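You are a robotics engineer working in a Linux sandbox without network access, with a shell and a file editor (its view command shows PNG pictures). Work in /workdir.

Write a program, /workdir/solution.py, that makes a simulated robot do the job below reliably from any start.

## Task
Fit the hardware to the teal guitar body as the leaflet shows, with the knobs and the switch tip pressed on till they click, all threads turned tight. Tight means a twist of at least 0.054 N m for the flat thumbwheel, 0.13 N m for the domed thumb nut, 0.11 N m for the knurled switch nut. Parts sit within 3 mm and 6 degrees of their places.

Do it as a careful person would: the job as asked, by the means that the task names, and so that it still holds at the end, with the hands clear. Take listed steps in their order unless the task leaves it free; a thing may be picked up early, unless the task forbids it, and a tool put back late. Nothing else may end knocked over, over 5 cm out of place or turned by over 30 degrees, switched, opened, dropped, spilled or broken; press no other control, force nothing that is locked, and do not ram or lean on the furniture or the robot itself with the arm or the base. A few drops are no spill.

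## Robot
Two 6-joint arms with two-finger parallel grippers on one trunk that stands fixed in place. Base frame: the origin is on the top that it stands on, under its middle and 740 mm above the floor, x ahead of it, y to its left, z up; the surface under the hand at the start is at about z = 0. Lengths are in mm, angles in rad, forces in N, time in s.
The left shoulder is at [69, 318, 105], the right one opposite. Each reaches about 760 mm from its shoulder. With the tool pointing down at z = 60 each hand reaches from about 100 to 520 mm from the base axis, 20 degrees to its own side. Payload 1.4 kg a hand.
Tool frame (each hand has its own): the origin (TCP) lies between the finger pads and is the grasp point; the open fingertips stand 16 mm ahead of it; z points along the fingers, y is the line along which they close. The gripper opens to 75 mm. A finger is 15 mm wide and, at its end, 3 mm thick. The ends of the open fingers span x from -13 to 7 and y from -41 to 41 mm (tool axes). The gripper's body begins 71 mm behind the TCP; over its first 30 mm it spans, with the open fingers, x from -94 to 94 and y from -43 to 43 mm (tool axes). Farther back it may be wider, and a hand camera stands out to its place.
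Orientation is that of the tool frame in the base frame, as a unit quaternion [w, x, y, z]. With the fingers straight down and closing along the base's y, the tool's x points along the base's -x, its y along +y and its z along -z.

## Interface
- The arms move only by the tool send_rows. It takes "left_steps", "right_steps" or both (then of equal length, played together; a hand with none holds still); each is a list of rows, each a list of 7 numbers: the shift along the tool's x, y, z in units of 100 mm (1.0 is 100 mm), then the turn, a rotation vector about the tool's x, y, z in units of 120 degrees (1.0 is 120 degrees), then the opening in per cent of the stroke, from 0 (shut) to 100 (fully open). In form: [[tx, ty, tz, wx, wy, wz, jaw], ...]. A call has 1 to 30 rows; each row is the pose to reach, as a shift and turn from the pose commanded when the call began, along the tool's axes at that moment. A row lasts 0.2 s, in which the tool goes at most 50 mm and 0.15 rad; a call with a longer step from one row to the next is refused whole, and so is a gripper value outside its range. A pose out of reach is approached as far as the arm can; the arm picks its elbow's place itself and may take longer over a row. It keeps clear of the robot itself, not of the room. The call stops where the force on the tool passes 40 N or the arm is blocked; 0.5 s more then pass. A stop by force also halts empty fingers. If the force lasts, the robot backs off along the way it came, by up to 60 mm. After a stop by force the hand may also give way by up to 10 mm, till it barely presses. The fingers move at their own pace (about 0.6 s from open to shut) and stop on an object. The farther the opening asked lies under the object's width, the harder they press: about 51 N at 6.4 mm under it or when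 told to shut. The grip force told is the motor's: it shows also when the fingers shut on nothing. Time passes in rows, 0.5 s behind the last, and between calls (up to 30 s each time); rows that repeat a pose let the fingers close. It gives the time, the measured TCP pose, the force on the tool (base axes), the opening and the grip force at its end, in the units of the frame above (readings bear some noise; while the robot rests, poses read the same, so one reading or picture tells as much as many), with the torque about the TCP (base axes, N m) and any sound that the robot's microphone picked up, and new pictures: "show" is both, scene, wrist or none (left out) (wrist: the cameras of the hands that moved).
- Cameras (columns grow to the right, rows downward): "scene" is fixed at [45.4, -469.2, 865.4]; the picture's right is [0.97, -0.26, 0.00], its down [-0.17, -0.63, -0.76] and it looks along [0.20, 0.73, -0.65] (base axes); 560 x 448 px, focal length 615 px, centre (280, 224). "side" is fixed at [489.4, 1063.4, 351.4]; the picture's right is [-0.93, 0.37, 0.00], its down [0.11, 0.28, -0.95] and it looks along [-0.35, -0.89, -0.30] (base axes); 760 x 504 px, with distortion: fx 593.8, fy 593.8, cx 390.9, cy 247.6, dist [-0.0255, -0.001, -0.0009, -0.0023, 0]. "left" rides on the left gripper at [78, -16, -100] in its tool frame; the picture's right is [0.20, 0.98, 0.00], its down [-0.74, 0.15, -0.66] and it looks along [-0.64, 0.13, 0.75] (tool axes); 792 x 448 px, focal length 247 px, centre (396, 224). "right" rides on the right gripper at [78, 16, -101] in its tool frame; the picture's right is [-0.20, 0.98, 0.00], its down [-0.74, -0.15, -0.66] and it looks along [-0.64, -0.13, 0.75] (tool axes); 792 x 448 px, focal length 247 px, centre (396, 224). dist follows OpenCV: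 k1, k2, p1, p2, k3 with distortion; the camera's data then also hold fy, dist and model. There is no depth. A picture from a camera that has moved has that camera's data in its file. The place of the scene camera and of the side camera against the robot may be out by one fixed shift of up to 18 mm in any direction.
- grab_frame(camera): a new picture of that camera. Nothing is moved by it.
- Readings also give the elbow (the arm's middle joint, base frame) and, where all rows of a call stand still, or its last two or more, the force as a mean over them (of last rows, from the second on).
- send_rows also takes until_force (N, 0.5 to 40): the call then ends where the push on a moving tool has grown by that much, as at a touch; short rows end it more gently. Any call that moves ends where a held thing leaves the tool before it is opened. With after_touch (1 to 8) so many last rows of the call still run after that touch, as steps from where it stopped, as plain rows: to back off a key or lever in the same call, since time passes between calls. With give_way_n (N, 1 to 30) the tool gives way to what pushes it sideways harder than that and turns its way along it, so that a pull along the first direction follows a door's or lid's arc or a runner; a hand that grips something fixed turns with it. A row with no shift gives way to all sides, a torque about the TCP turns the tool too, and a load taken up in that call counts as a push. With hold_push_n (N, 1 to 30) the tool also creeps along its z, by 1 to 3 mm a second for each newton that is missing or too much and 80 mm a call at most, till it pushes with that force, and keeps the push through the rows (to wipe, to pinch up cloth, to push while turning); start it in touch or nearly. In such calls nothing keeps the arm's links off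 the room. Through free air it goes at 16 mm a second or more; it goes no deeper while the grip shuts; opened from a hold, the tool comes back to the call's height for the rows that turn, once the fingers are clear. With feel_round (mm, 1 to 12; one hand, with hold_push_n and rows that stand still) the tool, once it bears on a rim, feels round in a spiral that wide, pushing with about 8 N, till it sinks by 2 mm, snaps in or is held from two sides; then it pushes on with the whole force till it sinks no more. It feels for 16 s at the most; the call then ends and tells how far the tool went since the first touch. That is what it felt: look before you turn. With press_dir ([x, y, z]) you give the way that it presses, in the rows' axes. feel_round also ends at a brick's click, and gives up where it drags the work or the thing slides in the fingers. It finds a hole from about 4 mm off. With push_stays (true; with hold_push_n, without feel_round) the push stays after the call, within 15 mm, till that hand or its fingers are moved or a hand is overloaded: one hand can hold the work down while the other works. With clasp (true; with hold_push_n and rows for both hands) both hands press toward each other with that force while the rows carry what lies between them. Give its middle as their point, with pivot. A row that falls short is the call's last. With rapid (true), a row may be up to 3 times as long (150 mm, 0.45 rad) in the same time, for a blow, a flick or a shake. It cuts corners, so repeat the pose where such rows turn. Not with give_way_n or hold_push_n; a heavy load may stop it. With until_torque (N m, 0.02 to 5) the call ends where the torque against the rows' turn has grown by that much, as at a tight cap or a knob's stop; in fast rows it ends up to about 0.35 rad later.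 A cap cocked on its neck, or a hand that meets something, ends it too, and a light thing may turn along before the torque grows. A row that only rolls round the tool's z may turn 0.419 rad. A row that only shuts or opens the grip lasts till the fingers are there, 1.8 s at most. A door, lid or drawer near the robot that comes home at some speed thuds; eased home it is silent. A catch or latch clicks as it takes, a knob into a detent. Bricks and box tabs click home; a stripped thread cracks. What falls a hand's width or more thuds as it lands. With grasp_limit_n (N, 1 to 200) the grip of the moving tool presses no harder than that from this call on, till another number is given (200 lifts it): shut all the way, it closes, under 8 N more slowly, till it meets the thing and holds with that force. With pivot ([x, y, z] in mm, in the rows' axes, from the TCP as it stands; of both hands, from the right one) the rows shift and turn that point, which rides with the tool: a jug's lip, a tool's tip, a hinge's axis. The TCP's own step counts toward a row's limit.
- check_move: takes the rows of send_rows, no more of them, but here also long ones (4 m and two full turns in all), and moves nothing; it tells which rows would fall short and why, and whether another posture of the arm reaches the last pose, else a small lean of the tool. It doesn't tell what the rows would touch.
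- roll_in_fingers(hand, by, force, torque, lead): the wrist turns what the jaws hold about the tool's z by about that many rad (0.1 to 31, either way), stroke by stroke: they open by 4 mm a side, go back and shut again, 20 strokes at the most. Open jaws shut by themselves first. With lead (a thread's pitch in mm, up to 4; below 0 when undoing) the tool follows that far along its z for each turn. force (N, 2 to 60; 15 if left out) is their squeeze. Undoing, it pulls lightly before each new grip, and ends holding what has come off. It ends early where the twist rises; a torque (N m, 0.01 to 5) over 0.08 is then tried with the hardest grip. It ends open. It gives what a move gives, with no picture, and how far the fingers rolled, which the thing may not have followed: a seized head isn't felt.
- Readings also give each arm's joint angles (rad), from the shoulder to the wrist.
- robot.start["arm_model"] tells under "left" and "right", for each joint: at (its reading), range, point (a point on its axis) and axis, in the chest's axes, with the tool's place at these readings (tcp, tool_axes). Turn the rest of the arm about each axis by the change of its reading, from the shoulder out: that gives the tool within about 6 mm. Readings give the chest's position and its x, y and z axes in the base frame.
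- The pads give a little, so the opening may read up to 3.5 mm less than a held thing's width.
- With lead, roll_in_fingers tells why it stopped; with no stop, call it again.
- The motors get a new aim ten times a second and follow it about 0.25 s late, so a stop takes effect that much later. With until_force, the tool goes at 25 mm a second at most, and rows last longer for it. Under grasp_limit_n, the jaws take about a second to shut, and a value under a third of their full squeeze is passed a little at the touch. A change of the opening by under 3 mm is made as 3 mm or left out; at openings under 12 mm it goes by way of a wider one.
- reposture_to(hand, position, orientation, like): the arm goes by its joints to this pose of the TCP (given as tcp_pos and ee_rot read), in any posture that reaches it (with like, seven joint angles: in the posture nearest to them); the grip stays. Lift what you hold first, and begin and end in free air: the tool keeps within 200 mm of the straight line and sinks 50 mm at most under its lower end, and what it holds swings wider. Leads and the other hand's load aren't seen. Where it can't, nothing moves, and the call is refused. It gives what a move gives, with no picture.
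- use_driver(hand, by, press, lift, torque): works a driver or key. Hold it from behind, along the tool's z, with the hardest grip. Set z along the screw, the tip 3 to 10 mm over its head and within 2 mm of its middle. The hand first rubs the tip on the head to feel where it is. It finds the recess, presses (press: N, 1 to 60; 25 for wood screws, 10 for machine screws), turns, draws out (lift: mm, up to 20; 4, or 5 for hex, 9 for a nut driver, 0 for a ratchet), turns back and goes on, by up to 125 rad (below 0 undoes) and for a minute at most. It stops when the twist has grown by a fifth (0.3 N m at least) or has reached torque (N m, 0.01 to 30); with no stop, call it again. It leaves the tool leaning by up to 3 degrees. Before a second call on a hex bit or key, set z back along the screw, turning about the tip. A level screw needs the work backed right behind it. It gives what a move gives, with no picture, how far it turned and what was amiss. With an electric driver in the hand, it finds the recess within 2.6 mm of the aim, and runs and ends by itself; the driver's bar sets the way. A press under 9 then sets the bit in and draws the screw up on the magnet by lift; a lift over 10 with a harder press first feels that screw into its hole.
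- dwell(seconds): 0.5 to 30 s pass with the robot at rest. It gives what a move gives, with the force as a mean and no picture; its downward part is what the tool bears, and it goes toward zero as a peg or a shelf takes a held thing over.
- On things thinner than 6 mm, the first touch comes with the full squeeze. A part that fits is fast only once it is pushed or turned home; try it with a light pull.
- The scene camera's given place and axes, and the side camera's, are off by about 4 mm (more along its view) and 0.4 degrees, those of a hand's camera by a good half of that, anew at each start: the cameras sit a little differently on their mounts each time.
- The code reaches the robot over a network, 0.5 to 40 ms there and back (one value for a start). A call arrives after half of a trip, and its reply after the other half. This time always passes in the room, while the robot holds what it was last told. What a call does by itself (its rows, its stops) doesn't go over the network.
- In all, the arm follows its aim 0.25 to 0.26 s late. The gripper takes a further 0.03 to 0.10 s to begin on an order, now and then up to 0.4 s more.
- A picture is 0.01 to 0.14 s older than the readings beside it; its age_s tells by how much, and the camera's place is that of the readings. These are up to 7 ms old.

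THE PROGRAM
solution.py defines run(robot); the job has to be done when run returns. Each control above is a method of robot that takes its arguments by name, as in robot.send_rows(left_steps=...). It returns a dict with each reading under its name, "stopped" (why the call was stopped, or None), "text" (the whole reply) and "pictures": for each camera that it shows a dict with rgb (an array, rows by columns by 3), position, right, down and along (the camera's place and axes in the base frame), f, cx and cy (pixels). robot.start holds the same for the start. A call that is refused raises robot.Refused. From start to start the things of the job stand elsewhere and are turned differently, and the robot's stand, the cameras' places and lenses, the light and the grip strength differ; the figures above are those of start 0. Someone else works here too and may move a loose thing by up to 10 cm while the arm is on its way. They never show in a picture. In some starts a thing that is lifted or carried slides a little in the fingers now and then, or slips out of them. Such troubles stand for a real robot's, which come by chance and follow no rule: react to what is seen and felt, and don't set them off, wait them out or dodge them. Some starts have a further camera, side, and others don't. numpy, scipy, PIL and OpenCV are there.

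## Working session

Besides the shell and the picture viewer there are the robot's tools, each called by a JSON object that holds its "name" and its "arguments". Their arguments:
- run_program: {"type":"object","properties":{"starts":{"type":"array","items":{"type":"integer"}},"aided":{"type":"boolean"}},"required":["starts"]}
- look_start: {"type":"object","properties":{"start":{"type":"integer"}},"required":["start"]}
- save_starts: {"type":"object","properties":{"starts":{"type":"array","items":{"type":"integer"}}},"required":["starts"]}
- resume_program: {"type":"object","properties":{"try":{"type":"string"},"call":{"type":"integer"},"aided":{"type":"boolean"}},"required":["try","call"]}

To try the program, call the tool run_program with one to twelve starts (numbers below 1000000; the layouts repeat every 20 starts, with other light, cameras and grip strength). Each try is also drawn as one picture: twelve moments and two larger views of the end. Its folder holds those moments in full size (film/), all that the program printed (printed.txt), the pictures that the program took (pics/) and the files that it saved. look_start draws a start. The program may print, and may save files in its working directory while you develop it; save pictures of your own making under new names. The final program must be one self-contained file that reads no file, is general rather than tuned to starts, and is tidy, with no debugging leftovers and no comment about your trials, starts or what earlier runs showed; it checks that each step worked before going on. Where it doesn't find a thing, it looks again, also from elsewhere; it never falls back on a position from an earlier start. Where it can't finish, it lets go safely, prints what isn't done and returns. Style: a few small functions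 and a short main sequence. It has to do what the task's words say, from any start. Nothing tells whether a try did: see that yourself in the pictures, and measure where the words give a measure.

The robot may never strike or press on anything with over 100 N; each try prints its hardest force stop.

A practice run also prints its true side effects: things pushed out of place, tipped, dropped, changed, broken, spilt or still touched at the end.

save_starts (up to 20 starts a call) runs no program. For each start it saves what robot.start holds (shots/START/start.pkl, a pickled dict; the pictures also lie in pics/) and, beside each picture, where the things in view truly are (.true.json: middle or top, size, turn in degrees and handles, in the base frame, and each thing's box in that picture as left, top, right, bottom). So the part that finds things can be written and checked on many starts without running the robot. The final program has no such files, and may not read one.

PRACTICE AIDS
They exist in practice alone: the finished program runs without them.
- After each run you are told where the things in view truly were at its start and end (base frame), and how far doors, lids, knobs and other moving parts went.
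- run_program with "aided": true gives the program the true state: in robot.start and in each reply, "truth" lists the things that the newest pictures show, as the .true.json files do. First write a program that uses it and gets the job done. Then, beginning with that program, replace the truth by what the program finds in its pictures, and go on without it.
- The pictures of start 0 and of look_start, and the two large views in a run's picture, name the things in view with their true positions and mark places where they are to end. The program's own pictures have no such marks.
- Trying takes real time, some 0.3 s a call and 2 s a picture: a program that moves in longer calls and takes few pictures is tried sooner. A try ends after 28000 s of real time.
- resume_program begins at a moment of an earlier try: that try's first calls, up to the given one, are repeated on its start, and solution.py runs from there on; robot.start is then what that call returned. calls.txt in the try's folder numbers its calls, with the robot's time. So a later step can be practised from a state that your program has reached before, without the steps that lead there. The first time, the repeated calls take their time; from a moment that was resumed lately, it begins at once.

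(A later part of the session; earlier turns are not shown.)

```bash
cd /workdir; ls; ls dev src runs; wc -l src/*
```

```text
dev
pics
runs
shots
solution.py
src
src_v3
src_v4
src_v5
start0
view
dev:
base0.py
body0.pkl
body0.py
build.py
bundle.py
cover.pkl
cover.py
cover2.py
cover3.py
crops.py
crops2.py
dbg.py
det1.pkl
det1.py
det2.pkl
det2.py
det3.py
det4.py
det5.pkl
det5.py
dims.py
e_feel.py
e_grip.py
e_mech.py
e_res.py
e_screw.py
e_servo.py
e_strip.py
e_survey.py
eng.py
exp_fric.py
feat.py
fing.pkl
finger.py
finger2.py
fingermask.py
fric.py
geo.py
held.py
kcal.py
kin.py
lg.sh
lq.sh
mask0.npy
mont.py
ov.py
ovb.py
reach.py
rect.py
refit.py
refit2.py
rep.py
res.sh
rim0.py
rim1.py
rim2.py
rim3.py
rim4.py
sheet.py
sm.sh
sol.py
steps.py
sub.py
t1.py
t2.py
t3.py
t4.py
t5.py
tr.py
vw.py

runs:
002_start1
003_start0
004_start0
005_start0
006_start0
006_start20
007_start40
008_start20
009_start0
010_start3
010_start6
011_start3
011_start6
012_start21
012_start22
012_start24
012_start25
012_start27
012_start28
012_start29
012_start30
013_start0
014_start0
015_start0
016_start0
017_start0
018_start0
019_start0
020_start0
021_start0
022_start35
022_start42
023_start35
024_start35
025_start43
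025_start47
026_start46
026_start53
027_start66
027_start73
028_start63
028_start67
028_start74
028_start75
029_start75
030_start75

src:
10_geometry.py
20_shapes.py
30_vision.py
40_arm.py
50_body.py
60_parts.py
70_fetch.py
80_fit.py
90_main.py
   88 src/10_geometry.py
  160 src/20_shapes.py
  186 src/30_vision.py
  252 src/40_arm.py
   96 src/50_body.py
   94 src/60_parts.py
  284 src/70_fetch.py
  207 src/80_fit.py
  120 src/90_main.py
 1487 total
```

```bash
cd /workdir/src; cat 10_geometry.py 40_arm.py
```

```text
"""Fit the hardware to the teal guitar body, in the order of the leaflet.

Everything is measured with the hand cameras, by fitting the outlines of known
shapes to the edges in a picture. Lengths are in mm and angles in degrees.
"""
import contextlib
import functools
import itertools
from dataclasses import dataclass, field

import cv2
import numpy as np
from scipy import fft

inv, norm, rad = np.linalg.inv, np.linalg.norm, np.radians


class Trouble(Exception):
    """A step did not work out."""


class Lost(Exception):
    """The job cannot be finished."""


# ------------------------------------------------------------------ poses

def twist(x):
    """The pose for a shift and a rotation vector (rad)."""
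    pose = np.eye(4)
    pose[:3, :3], pose[:3, 3] = cv2.Rodrigues(np.array(x[3:], float))[0], x[:3]
    return pose


def untwist(pose):
    return np.r_[pose[:3, 3], cv2.Rodrigues(np.ascontiguousarray(pose[:3, :3]))[0].ravel()]


def shift(x=0.0, y=0.0, z=0.0):
    return twist([x, y, z, 0, 0, 0])


def turn(degrees, axis=(0, 0, 1)):
    return twist([0, 0, 0, *rad(degrees) * np.array(axis, float)])


def apply(pose, points):
    return np.asarray(points) @ pose[:3, :3].T + pose[:3, 3]


def bearing(vector):
    return np.degrees(np.arctan2(vector[1], vector[0]))


def tilt(pose):
    """The angle between a pose's z axis and the vertical."""
    return np.degrees(np.arccos(min(1.0, abs(pose[2, 2]))))


def spread(x, y, z, lean, yaw):
    """Standard deviations of a pose."""
    return np.r_[x, y, z, rad([lean, lean, yaw])]


def span(reach, step=0.5):
    return np.arange(-reach, reach + step / 2, step)


def upright(pose):
    return shift(*pose[:3, 3]) @ turn(bearing(pose[:3, 0]))


def leant(degrees):
    """A hand's pose, tipped back toward its camera."""
    return turn(-degrees, (0, 1, 0))


def pointed(hand, way, degrees):
    """A hand's pose, leant about the fingertips so that they point a way."""
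    heading = rad(bearing(way))
    return shift(*hand[:3, 3]) @ turn(degrees, (np.sin(heading), -np.cos(heading), 0)) @ shift(*-hand[:3, 3]) @ hand


def line(start, end, step, angle):
    """Poses from one to another, in even steps no longer than so many mm and rad."""
    move = untwist(inv(start) @ end)
    count = int(max(norm(move[:3]) / step, norm(move[3:]) / angle)) + 1
    return [start @ twist(move * k / count) for k in range(1, count + 1)]


# ------------------------------------------------------------------ arms

JOINTS = [0, 1, 3, 4, 5, 6]
STROKE = 75.0
ROW_UNITS = np.r_[[100] * 3, rad([120] * 3)]
TRAVEL_HEIGHT, HOVER = 110.0, 36.0
SWING_RADIUS = 430.0    # within which a hand and its load pass clear of the leaflet
BERTH = 12.0
PARKING = {'left': 40, 'right': 0}
LINK_MASSES = np.array([0, 1.5, 1.0, 0.5, 0.4, 0.8])
# Joint offsets, sag per N m, the hand's seat and the arm's foot, as far as they are likely to be off.
LIKELY_ERRORS = np.r_[rad([2] * 6), rad([0.3] * 6), spread(0.5, 0.5, 0.5, 0.3, 0.3), spread(0.5, 0.5, 0.5, 0.1, 0.1)]


def squared(pose):
    """The pose with exactly square axes."""
    left, _, right = np.linalg.svd(pose[:3, :3])
    return np.block([[left @ right, pose[:3, 3:]], [pose[3]]])


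class Arm:
    """One arm. Its poses are true ones: the errors of its readings are allowed for."""

    def __init__(self, robot, side):
        self.robot, self.side, self.reply = robot, side, robot.start
        model, chest = robot.start['arm_model'][side], np.array(robot.start['chest position'])
        self.zero, self.limits, self.pivots, self.axes = (np.array(model[key], float)[JOINTS]
                                                          for key in ('at', 'range', 'point', 'axis'))
        self.pivots += chest
        self.flange = shift(*model['tcp'] + chest)
        self.flange[:3, :3] = np.transpose(model['tool_axes'])
        self.flange = squared(self.flange) @ inv(TCP)
        picture = robot.start['pictures'][side]
        camera = shift(*picture['position'])
        camera[:3, :3] = np.c_[picture['right'], picture['down'], picture['along']]
        self.mount = inv(self.reading) @ squared(camera)
        self.errors = np.zeros(len(LIKELY_ERRORS))
        self.opening, self.partner, self.clicked = STROKE, None, False
        self.table = 0.0    # the height at which its fingertips meet the bench
        self.berth = BERTH  # how far it keeps from where it would meet the robot
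        self.load = None    # the part that it holds, in the hand's frame

    joints = property(lambda self: np.array(self.reply[self.side + '_joint angles'])[JOINTS])
    gap = property(lambda self: self.reply[self.side + '_finger_gap'])
    force = property(lambda self: np.array(self.reply[self.side + '_contact_force']))
    reading = property(lambda self: self.chain(self.joints)[0])
    hand = property(lambda self: self.hand_at(self.joints))
    foot = property(lambda self: self.pivots[0, :2])

    def chain(self, joints):
        """The hand's pose, the joints' axes and points on them, as the robot reckons them."""
        pose, axes, pivots = np.eye(4), [], []
        for angle, axis, pivot in zip(joints - self.zero, self.axes, self.pivots):
            axes.append(pose[:3, :3] @ axis)
            pivots.append(apply(pose, pivot))
            step = twist([0, 0, 0, *axis * angle])
            step[:3, 3] = pivot - step[:3, :3] @ pivot
            pose = pose @ step
        return pose @ self.flange, np.array(axes), np.array(pivots)

    def hand_at(self, joints):
        offsets, sag, seat, foot = self.errors.reshape(4, 6)
        pose, axes, pivots = self.chain(joints)
        centres = (pivots + np.vstack([pivots[1:], apply(pose, [-10, 0, 75])])) / 2
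        levers = np.triu(np.ones((6, 6))) * LINK_MASSES
        moments = levers @ centres - levers.sum(1)[:, None] * pivots
        torques = (axes * np.cross(moments, [0, 0, -9.81e-3])).sum(1)
        pose = self.chain(joints + offsets + sag * torques)[0] @ twist(seat)
        return shift(*self.foot) @ twist(foot) @ shift(*-self.foot) @ pose

    def joints_for(self, goal, margin=0.0):
        """Joint readings that put the hand at a pose, or None if it is out of reach."""
        if norm(goal[:2, 3] - self.foot) > 680:
            return None
        out = bearing(goal[:2, 3] - self.foot)
        roll = (bearing(goal[:3, 0]) - out + 180) % 360 - 180
        joints = np.array([rad(out) * self.axes[0, 2], 0.5, 1.4, 1.2, 1.57, rad(roll) * np.sign(self.axes[5, 2])])
        for _ in range(25):
            pose, (_, axes, pivots) = self.hand_at(joints), self.chain(joints)
            error = np.r_[goal[:3, 3] - pose[:3, 3], 200 * untwist(goal @ inv(pose))[3:]]
            if norm(error) < 0.05:
                inside = (joints > self.limits[:, 0] + margin) & (joints < self.limits[:, 1] - margin)
                return joints if inside.all() and joints[2] > 0.25 else None
            slopes = np.c_[np.cross(axes, pose[:3, 3] - pivots), 200 * axes].T
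            step = np.linalg.solve(slopes.T @ slopes + 10 * np.eye(6), slopes.T @ error)
            joints = joints + step / max(1, abs(step).max() / 0.4)
        return None

    def to_robot(self, pose):
        """The way from a pose to the nearest thing of the robot's that stands on the bench."""
        return min((foot - pose[:2, 3] for foot in (self.foot, self.partner.foot, np.zeros(2))), key=norm)

    def rows(self, start, poses):
        moves = [np.zeros(6)]
        for pose in poses:
            move = untwist(inv(start @ TCP) @ pose @ TCP)
            if norm(move[3:] - moves[-1][3:]) > np.pi:
                move[3:] *= 1 - 2 * np.pi / norm(move[3:])
            moves.append(move)
        return [[*map(float, move / ROW_UNITS), self.opening / STROKE * 100] for move in moves[1:]]

    def play(self, waypoints, step=47, **options):
        """Command straight lines through poses, given as the robot reckons them, in rows no longer than step.
        The arm keeps its present lag."""
        poses = [self.reading]
        for waypoint in waypoints:
            poses += line(poses[-1], waypoint, step, 0.42 if options.get('rapid') else 0.14)
        for first in range(0, len(poses) - 1, 30):
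            rows = self.rows(poses[first], poses[first + 1:first + 31])
            try:
                self.reply = self.robot.send_rows(**{self.side + '_steps': rows}, **options)
            except self.robot.Refused as refusal:
                raise Trouble(f'a move was refused: {refusal}')
            self.clicked |= any(sound in self.reply['text'] for sound in ('snap', 'click'))
            if self.reply['stopped'] and 'until_torque' in options and 'torque' in self.reply['stopped']:
                return
            if self.reply['stopped']:
                raise Trouble(f"the {self.side} hand {self.reply['stopped']}")
            if 'would meet' in self.reply['text']:
                self.berth += 6
                raise Trouble(f'the robot is in the way of its {self.side} hand')

    def solve(self, goal):
        joints = self.joints_for(goal, -0.2)
        if joints is None:
            raise Trouble('a pose is out of reach')
        return joints

    def reckoned(self, goal):
        return self.chain(self.solve(goal))[0]

    def move(self, *goals, step=30, **options):
        """Go through poses in straight lines."""
        self.play([self.reckoned(goal) for goal in goals], step, **options)

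    def slant(self, goal):
        """A small turn of every joint that raises the hand 9 mm over a pose, and tilts it as little as that allows."""
        joints = self.solve(goal)
        pose, axes, pivots = self.chain(joints)
        tilts = np.array(list(itertools.product(span(4), repeat=3)))
        slopes = np.c_[np.cross(axes, pose[:3, 3] - pivots), axes].T
        turns = np.linalg.solve(slopes, np.c_[np.zeros_like(tilts) + [0, 0, 9], rad(tilts)].T).T
        beyond = np.maximum(self.limits[:, 0] - joints - 3 * turns, joints + 3 * turns - self.limits[:, 1]).max(1)
        merit = np.minimum(np.degrees(abs(turns)).min(1), 0.8) - norm(tilts, axis=1) / 20 - 9 * np.maximum(beyond + 0.02, 0)
        return turns[merit.argmax()]

    def steer(self, aim, sight):
        """Come down on a pose from above. Every joint keeps turning one way, so that its friction stays the same,
        and the aim is corrected by sight on the way."""
        slant = self.slant(aim())
        self.swing(self.solve(aim()) + 3 * slant)
        for share, rows in ((2, 2), (1, 4), (0.35, 4), (0, 3)):
            route = np.linspace(self.joints, self.solve(aim()) + share * slant, rows + 1)
            self.play([self.chain(joints)[0] for joints in route[1:]])
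            if 0 < share < 2:
                sight()
        log('    off', show(inv(aim()) @ self.hand))

    def allows(self, goal):
        """Whether the arm can come down on a pose, with a berth to spare from the robot itself."""
        nearer = shift(*self.berth * self.to_robot(goal) / norm(self.to_robot(goal))) @ goal
        stages = [self.joints_for(shift(z=height) @ pose, margin) for pose, height, margin in
                  ((goal, HOVER, 0.04), (goal, 0, 0.04), (nearer, 0, 0), (nearer, HOVER, 0))]
        if any(joints is None for joints in stages):
            return False
        if not self.partner.load:
            self.partner.park()
        try:
            route = [*np.linspace(self.over(self.hand), self.over(goal), 6), *stages]
            rows = self.rows(self.reading, [self.chain(joints)[0] for joints in route])
            text = self.robot.check_move(**{self.side + '_steps': rows})['text']
        except (Trouble, self.robot.Refused):
            return False
        if 'every row' not in text: log('    check', text[:110])
        return 'every row is in reach' in text or 'the other arm' in text and self.partner.load is not None

    def set_fingers(self, opening):
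        self.opening = opening
        self.play([self.reading])

    def bearing_down(self, force):
        return dict(hold_push_n=force, press_dir=(-(self.hand @ TCP)[2, :3]).tolist())

    def press(self, force, rows):
        """Sink till the hand bears down with a force."""
        self.play([self.reading] * rows, **self.bearing_down(force))

    def swing(self, joints):
        """Go by the joints, without dipping on the way."""
        start, poses = self.joints, [self.reading]
        low, high = self.chain(start)[0], self.chain(joints)[0]
        route = []
        for share in np.linspace(0, 1, 121)[1:]:
            between = start + share * (joints - start)
            pose = self.chain(between)[0]
            dip = low[2, 3] + share * (high[2, 3] - low[2, 3]) - pose[2, 3]
            between[1] -= max(dip, 0) / max(norm(pose[:2, 3] - self.foot), 150)
            route.append(self.chain(between)[0])
        for pose, following in zip(route, route[1:]):
            if len(line(poses[-1], following, 45, 0.138)) > 1:
                poses.append(pose)
        self.play(poses[1:] + [high])

    def lift(self, height):
        self.swing(self.aloft(shift(z=height) @ self.hand))

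    def rise(self):
        if self.hand[2, 3] < HOVER - 10:
            self.lift(HOVER - self.hand[2, 3])
        if self.hand[2, 3] < TRAVEL_HEIGHT - 10:
            self.swing(self.over(self.hand))

    def park(self):
        """Leave the middle of the bench to the other arm."""
        if (PARKING[self.side] - bearing(self.hand[:2, 3] - self.foot)) * np.sign(self.foot[1]) > 10:
            self.cross(self.aloft(shift(*self.foot, TRAVEL_HEIGHT) @ turn(PARKING[self.side]) @ shift(280)))

    def travel(self, joints):
        """Go through free air, with the other arm out of the way."""
        self.partner.park()
        self.cross(joints)

    def cross(self, joints):
        """Rise and swing across the bench, drawn in if it is a long way round."""
        self.rise()
        if abs(joints[0] - self.joints[0]) > 0.15:
            for pose in (self.hand, self.hand_at(joints)):
                out = pose[:2, 3] - self.foot
                if norm(out) > SWING_RADIUS + 35:
                    self.swing(self.aloft(shift(*out * (SWING_RADIUS / norm(out) - 1)) @ pose))
        self.swing(joints)

    def over(self, goal):
        """Joints for travelling over a pose, or beside it if it is close to the arm's foot."""
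        out = goal[:2, 3] - self.foot
        return self.aloft(shift(*out * max(0, 200 / norm(out) - 1), TRAVEL_HEIGHT - goal[2, 3]) @ goal)

    def go_over(self, goal):
        self.travel(self.over(goal))

    def aloft(self, goal):
        """Joints that hold the hand at a pose, leaning and rolling as much as that takes."""
        for lean in [*range(0, 60, 4), *range(-4, -30, -4)]:
            joints = self.joints_for(pointed(goal, goal[:2, 3] - self.foot, lean), np.r_[[0.04] * 5, -2])
            if joints is not None:
                return np.clip(joints, self.limits[:, 0] + 0.04, self.limits[:, 1] - 0.04)
        raise Trouble('a pose is out of reach')

    def look(self):
        return View(self.robot.grab_frame(camera=self.side)['pictures'][self.side], self)
```

```bash
cd /workdir/src; cat 70_fetch.py 90_main.py
```

```text
# ------------------------------------------------------------------ fetching parts

# Where the left hand looks for parts from: distance and direction from the arm's foot, and roll.
STATIONS = [(300, 0, -90), (250, -15, -90), (200, -30, -110), (270, -50, -45), (200, -60, -45), (200, -45, 0), (380, -25, 0),
            (250, -15, 45), (230, 5, 45), (200, 30, 110), (320, 45, 60), (350, 30, 45), (400, 15, 0), (200, 45, -45)]


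@dataclass
class Bench:
    """What is known of the workplace."""
    arms: list
    body: np.ndarray
    leaflet: np.ndarray                          # the left end of its foot; it leans back along x
    loose: list = field(default_factory=list)    # parts that lie about
    fitted: list = field(default_factory=list)   # parts in their places, in the body's frame
    ground: list = field(default_factory=list)   # points that are known to be on the bench

    def body_outline(self):
        return apply(self.body, np.pad(BODY_OUTLINE, ((0, 0), (0, 1))))[:, :2]

    def from_body(self, points):
        """How far points lie from the body, as seen from above."""
        flat = apply(inv(self.body), points).reshape(-1, 3)
        return np.reshape([-cv2.pointPolygonTest(BODY_OUTLINE, (x, y), True) - BODY_ROUNDING for x, y, _ in flat],
                          np.shape(points)[:-1])

    def from_leaflet(self, points):
        x, y, z = apply(inv(self.leaflet), points).T
        return np.maximum(0.58 * z - x, y)

    def room(self, hand, opening, but=None):
        """The least distance between a hand and the things round it."""
        corners = [(x, side * (opening / 2 + y), z) for side in (1, -1) for front, back, inner, outer, z in FINGER_CUTS
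                   for x, y in ((front, inner), (front, outer), (back, inner))]
        corners = np.reshape(corners, (2, 3, 3, 3))
        points = np.concatenate([corners[:, k] + share * (corners[:, k + 1] - corners[:, k])
                                 for k in (0, 1) for share in (0, 0.33, 0.66)]).reshape(-1, 3)
        points = apply(hand, np.vstack([points, [(x, y, 86) for x in (-94, 94) for y in (-45, 45)]]))
        things = [part for part in self.loose if part is not but]
        gaps = [self.from_leaflet(points)]
        if hand[2, 3] > BODY_HEIGHT - 10:
            pegs = [Part(TIP, shift(*at, 8)) for at in [SWITCH, *POSTS, *STUDS, *POTS]]
            things += [Part(part.kind, self.body @ part.pose) for part in self.fitted + pegs]
        else:
            gaps.append(np.maximum(self.from_body(points), points[:, 2] - BODY_HEIGHT))
        return np.min(gaps + [np.maximum(part.distance(points), points[:, 2] - part.top) for part in things])

    def note(self, sightings):
        """Add parts that were seen to the known ones."""
        self.loose = sift([part for part in sightings if self.from_leaflet(part.pose[:3, 3]) > 15
                           and self.from_body(part.pose[:3, 3]) > 0] + self.loose)
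        self.ground += [part.place for part in self.loose if part.score > 0.85]
        for part in self.loose:
            part.pose = upright(part.pose)


def survey(bench, kinds, round_number):
    """Look over the bench for parts; every round looks from other places."""
    arm, sightings = bench.arms[0], []
    arm.opening = STROKE
    for radius, out, roll in STATIONS:
        view = look_from(arm, radius + 25 * np.sin(2 * round_number), out + 9 * np.sin(round_number), roll)
        sightings += parts_in(view, kinds)
    bench.loose = [part for part in bench.loose if part.kind not in kinds]
    bench.note(sightings)


def find(bench, kind):
    for round_number in range(1, 5):
        for part in bench.loose:
            if part.kind is kind:
                return part
        if round_number < 4:
            survey(bench, [kind], round_number)
    raise Lost(f'the {kind.name} was not found')


def look_round(bench, arm, kind):
    """Look for a part that has gone astray near a hand, on the bench and on the body."""
    spot, sightings = arm.hand[:2, 3], []
    known = [Part(part.kind, bench.body @ part.pose) for part in bench.fitted] + bench.loose
    arm.opening = STROKE
    for ahead, roll in ((0, 0), (-60, 0), (0, 60), (60, 0), (0, -60)):
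        arm.go_over(shift(*spot) @ turn(bearing(spot - arm.foot) + roll) @ shift(ahead))
        view = arm.look()
        for level in (arm.table, BODY_HEIGHT):
            for part in matches(view, kind, shift(*spot, level), (130, 130)):
                if (part.score > 0.62 and (bench.from_body(part.pose[:3, 3]) < 0) == (level == BODY_HEIGHT)
                        and all(other.distance(part.pose[:3, 3]) > 0 for other in known)
                        and (level == BODY_HEIGHT or has_finish(view, kind, inv(view.camera) @ part.pose))):
                    sightings.append(Part(kind, upright(part.pose), part.score))
        log('    dropped', [(show(part.pose), round(part.score, 2)) for part in sightings])
        if any(part.score > 0.8 for part in sightings):
            break
    bench.loose[:0] = sift(sightings)[:1]


def opening_for(kind):
    return kind.size[1] + 14


def grips(bench, arm, part, lean, reaching):
    """Poses of a hand round a part, with the fingertips level with its foot, each with its awkwardness.
    The hand is tipped back by lean; for reaching, it also leans outward or round the robot."""
    kind, outward = part.kind, part.place - arm.foot
    ways = [outward] + [way for way in [arm.to_robot(part.pose)] if norm(way) < 200]
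    leans = [(outward, 0), *itertools.product(ways, range(4, 37, 4) if reaching else ())]
    places = (0, -25, 25) if kind.size[0] > 3 * kind.size[1] else (0,)
    for roll, along, (way, extra) in itertools.product(range(0, 360, 15 if kind.round else 180), places, leans):
        hand = pointed(part.pose @ shift(along) @ turn(roll) @ leant(lean), way, extra)
        away, sideways = abs((bearing(hand[:3, 0]) - bearing(outward) + 180) % 360 - 180), abs(hand[2, 1])
        if away < 118 and norm(outward) < 680 and sideways * (kind.size[1] + 7) < kind.size[2] - 2:
            crowding = max(0, 7 - bench.room(hand, opening_for(kind), part))
            yield extra + (120 if kind.round else 45) * sideways + 4 * crowding + abs(along) / 4 + away / 60, arm, hand


def good_grip(bench, arm, part, lean):
    """The best pose of a hand, tipped back by lean, for taking a part; or None."""
    choices = sorted(grips(bench, arm, part, lean, False), key=lambda choice: choice[0])
    return next((hand for cost, _, hand in choices if cost < 18 and arm.allows(hand)), None)


def any_grip(bench, part):
    """An arm that gets at a part, and the pose of its hand."""
    choices = sorted((choice for arm in bench.arms for choice in grips(bench, arm, part, 0, True)), key=lambda choice: choice[0])
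    for _, arm, hand in choices:
        if arm.allows(hand):
            return arm, hand
    bench.loose.remove(part)
    raise Trouble(f'the {part.kind.name} is out of reach')


def see_standing(view, part, reach):
    """Bring up to date where a part stands, given its height."""
    kind = part.kind
    rough = view.snap(kind, inv(view.camera) @ part.pose, span(reach), span(reach))
    fit = view.fit(kind.shape, rough, spread(1, 1, 0.01, 0.01, 0.01 if kind.round else 2), (3, 2, 2))
    log('    part', show(view.camera @ fit.pose), 'like %.2f' % view.likeness(kind, fit.pose))
    if view.likeness(kind, fit.pose) < 0.4:
        raise Trouble(f'the {kind.name} is no longer where it was')
    part.pose = upright(view.camera @ fit.pose)


def spot_again(view, part):
    """Look for a part where it was last seen."""
    kind, height = part.kind, part.pose[2, 3]
    near = [seen for seen in matches(view, kind, shift(*part.pose[:3, 3]), (75, 75))
            if norm(seen.place - part.place) < 20 and seen.score > 0.5]
    if not near:
        raise Trouble(f'the {kind.name} is no longer where it was')
    best = max(near, key=lambda seen: seen.score).pose
    turned = 0 if kind.round else (bearing(best[:3, 0]) - bearing(part.pose[:3, 0]) + 90) % 180 - 90
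    log('    spot', show(best), 'score %.2f moved' % max(seen.score for seen in near), best[:2, 3] - part.place, turned)
    part.pose = shift(*best[:2, 3], height) @ turn(bearing(part.pose[:3, 0]) + turned)


def lowest_tip(arm):
    return apply(arm.hand, [(x, y * arm.gap / 2, 0) for x in (-6, 6) for y in (-1, 1)])[:, 2].min()


def land_round(arm, part, grip):
    """Set the open fingertips down on both sides of a part, on what it stands on."""
    kind, level = part.kind, part.pose[2, 3]
    arm.move(shift(z=HOVER) @ part.pose @ grip)
    view = arm.look()
    spot_again(view, part)
    sightline = part.pose[:3, 3] - view.camera[:3, 3]
    for _ in range(4):
        arm.move(shift(z=max(kind.size[2] + 2, 14)) @ part.pose @ grip, step=10)
        arm.move(shift(z=6) @ part.pose @ grip, step=6)
        arm.press(3, 5)
        if lowest_tip(arm) > level + 5:
            arm.press(3, 5)
        landed = lowest_tip(arm) < level + 7
        if landed:
            part.pose[:3, 3] += sightline * (lowest_tip(arm) - part.pose[2, 3]) / sightline[2]
        see_standing(arm.look(), part, 6)
        off = (inv(part.pose @ grip) @ arm.hand)[:2, 3]
        log('    landed', landed, off)
        if landed and norm(off) < (3.5 if kind.round else 5):
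            return
    raise Trouble(f'the fingers do not get round the {kind.name}')


def close_on(arm, part, grip, height):
    """Shut the fingers on a part, at a height over its foot; returns how it should lie in the hand."""
    kind, on_bench = part.kind, part.pose[2, 3] < BODY_HEIGHT / 2
    if on_bench:
        part.pose[2, 3] = arm.table
    land_round(arm, part, grip)
    if on_bench:
        arm.table = (arm.table + part.pose[2, 3]) / 2
    raised = shift(z=height) @ arm.hand
    for _ in range(3):
        if raised[2, 3] - arm.hand[2, 3] > 1.2:
            arm.move(raised, step=5)
    held = inv(arm.hand) @ part.pose
    arm.set_fingers(0)
    if not -3.5 < arm.gap + 1.5 - kind.size[1] < 3.5 + abs(held[1, 2]) * kind.size[2]:
        raise Trouble(f'the fingers missed the {kind.name}')
    if height:
        arm.press(3, 3)
        held[2, 3] = (inv(arm.hand) @ part.pose)[2, 3] - 0.6
    held = turn(np.degrees(np.arcsin(held[1, 2])), (1, 0, 0)) @ held
    askew = bearing(held[:3, 0]) if kind.round else (bearing(held[:3, 0]) + 90) % 180 - 90
    return shift(y=-held[1, 3]) @ held @ turn(-askew)


def take(bench, arm, part, hand, height=0):
    """Pick a part up."""
    arm.opening = opening_for(part.kind)
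    arm.go_over(hand)
    bench.loose.remove(part)
    try:
        arm.load = Part(part.kind, close_on(arm, part, inv(part.pose) @ hand, height))
    except Trouble:
        arm.set_fingers(opening_for(part.kind))
        look_round(bench, arm, part.kind)
        raise
    arm.berth = BERTH
    arm.lift(HOVER)


def see_load(arm, view, tolerance=1.2):
    """How a part lies in the hand. It may have shifted along the pads, but by no more than a tolerance."""
    load = arm.load
    rough = view.snap(load.kind, inv(arm.mount) @ load.pose, span(4), [0])
    fit = view.fit(load.kind.shape, rough, spread(1, 0.25, 0.01, 0.01, 0.01 if load.kind.round else 0.4), (3, 2, 2))
    log('    held', load.pose[:3, 3], show(arm.mount @ fit.pose), 'like %.2f sup %.2f' % (view.likeness(load.kind, fit.pose), fit.support))
    pose = arm.mount @ fit.pose
    if view.likeness(load.kind, fit.pose) < 0.5 or norm(pose[:3, 3] - load.pose[:3, 3]) > tolerance:
        raise Trouble(f'the {load.kind.name} slid in the fingers')
    return pose


def let_go(arm, opening):
    arm.load = None
    arm.set_fingers(opening)
    arm.lift(30)


def free_spots(bench, kind, arms):
    """Poses on the bench with room for a part, in easy reach of some arms; the best first."""
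    ground = cv2.convexHull(np.float32([*bench.ground, *bench.body_outline(), bench.arms[0].foot, (0, 0)]))
    poses = np.array([shift(x, y) @ turn(yaw) for x in range(110, 420, 20) for y in range(-140, 600, 20)
                      if np.hypot(x, y) > 135 and all(200 < norm(arm.foot - [x, y]) < 425 for arm in arms)
                      and cv2.pointPolygonTest(ground, (x, y), True) > kind.size[0] / 2 + 10
                      for yaw in range(0, 360, 30)])
    rims = kind.footprint()[::3] @ poses[:, :3, :3].transpose(0, 2, 1) + poses[:, None, :3, 3]
    free = np.min([bench.from_body(rims), *(part.distance(rims) for part in bench.loose)], axis=(0, 2))
    farthest = np.max([norm(poses[:, :2, 3] - arm.foot, axis=1) for arm in arms], axis=0)
    return poses[[k for k in np.argsort(farthest / 20 - np.minimum(free, 35)) if free[k] > 12]]


def hand_over(bench, giver, taker, lean=0):
    """Stand a held part on a free spot of the bench, from which an arm can take it well."""
    kind, held = giver.load.kind, giver.load.pose
    for pose in free_spots(bench, kind, (giver, taker)):
        hand, part = pose @ inv(held), Part(kind, pose.copy())
        if bench.room(hand, opening_for(kind)) > 10 and giver.allows(hand) and good_grip(bench, taker, part, lean) is not None:
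            giver.go_over(hand)
            giver.move(shift(z=HOVER) @ hand, shift(z=10 + giver.table) @ hand)
            giver.press(3, 6)
            part.pose[:2, 3] = (giver.hand @ held)[:2, 3]
            bench.loose.insert(0, part)
            return let_go(giver, kind.size[1] + 9)
    raise Trouble('there is no free spot on the bench')


def fetch(bench, arm, kind, lean):
    """Get a part into a hand that is tipped back by lean, by way of a better spot if need be."""
    for _ in range(3):
        part = find(bench, kind)
        hand = good_grip(bench, arm, part, lean)
        if hand is not None:
            take(bench, arm, part, hand, kind.grip)
            arm.load.pose = see_load(arm, arm.look(), 2.2)
            return
        giver, hand = any_grip(bench, part)
        take(bench, giver, part, hand)
        hand_over(bench, giver, arm, lean)
    raise Trouble(f'the {kind.name} is out of reach')


# ------------------------------------------------------------------ the job

def is_on(bench, step):
    return len(bench.fitted) > LEAFLET.index(step)


def put_on(bench, arm, step):
    """Put the held part on its place and make it fast there."""
    insert(bench, arm, step)
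    bench.fitted.append(Part(step.kind, step.pose(step.seat)))
    try:
        if not step.starts_on_top:
            lower(bench, arm, step)
        if step.clicks:
            click_on(bench, arm, step)
        if step.torque:
            screw(bench, arm, step)
    finally:
        let_go(arm, step.kind.size[1] + 9)


def inspect(bench, arm, step):
    """The height at which a part stands on its place. A doubtful look is repeated from other sides."""
    looks = [seen_height(bench, see_body(bench, arm), step)]
    for roll in (50, -50):
        match, height = looks[-1]
        if match > 0.6 and height < step.seat + 3:
            return height
        place = apply(bench.body, [*step.at, 0])[:2]
        arm.go_over(shift(*place) @ turn(bearing(place - arm.foot) + roll))
        looks.append(seen_height(bench, see_body(bench, arm), step))
    match, height = max(looks)
    if match < 0.5:
        bench.fitted.pop()
        look_round(bench, arm, step.kind)
        raise Trouble(f'the {step.kind.name} is not on its place')
    return height


def fit_part(bench, step):
    """Do one step of the leaflet, or what is left of it, and check it."""
    arm, lean = choose_arm(bench, step)
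    log('    arm', arm.side, lean)
    if is_on(bench, step):
        arm.go_over(stroke_of(bench, arm, step)[0])
        inspect(bench, arm, step)
        (screw_again if step.torque else press_home)(bench, arm, step)
    else:
        if not arm.load:
            fetch(bench, arm, step.kind, lean)
            checkpoint(bench, step)
        put_on(bench, arm, step)
    if inspect(bench, arm, step) > step.seat + 3 or step.clicks and not arm.clicked:
        raise Trouble(f'the {step.kind.name} is not home')


def free_hands(bench):
    """Stand on the bench what a hand still holds, and open the fingers."""
    for arm in bench.arms:
        if arm.load:
            arm.set_fingers(0)
        if arm.load and arm.gap > arm.load.kind.size[1] - 6:
            hand_over(bench, arm, arm)
        elif arm.load:
            kind, arm.load = arm.load.kind, None
            look_round(bench, arm, kind)
        elif arm.opening == 0:
            let_go(arm, min(arm.gap + 9, STROKE))


def persist(action, tries):
    """Do something, and begin it anew as long as it runs into trouble."""
    for _ in range(tries):
        try:
            return action()
        except Trouble as trouble:
            log('TROUBLE', trouble)
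            reason = trouble
    raise Lost(reason)


def do_step(bench, step):
    free_hands(bench)
    fit_part(bench, step)


def set_up(arms):
    """Find the body, the leaflet behind it and the parts."""
    body = study_body(arms[::-1], find_body(arms))
    bench = Bench(arms, body, body @ LEAFLET_FOOT)
    calibrated(bench)
    survey(bench, KINDS, 0)
    return bench


def withdraw(arms, bench):
    """Put down what is still held, and take the hands clear."""
    with contextlib.suppress(Lost):
        if bench:
            persist(lambda: free_hands(bench), 3)
    for arm in arms:
        with contextlib.suppress(Lost):
            persist(arm.rise, 3)


def run(robot):
    arms = [Arm(robot, 'left'), Arm(robot, 'right')]
    arms[0].partner, arms[1].partner = arms[::-1]
    bench, to_do = None, list(LEAFLET)
    try:
        bench = persist(lambda: set_up(arms), 2)
        while to_do:
            checkpoint(bench, to_do[0])
            persist(lambda: do_step(bench, to_do[0]), 8)
            to_do.pop(0)
    except Lost as reason:
        print(f'Stopped because {reason}. Not fitted:', ', '.join(step.kind.name for step in to_do))
    withdraw(arms, bench)
```

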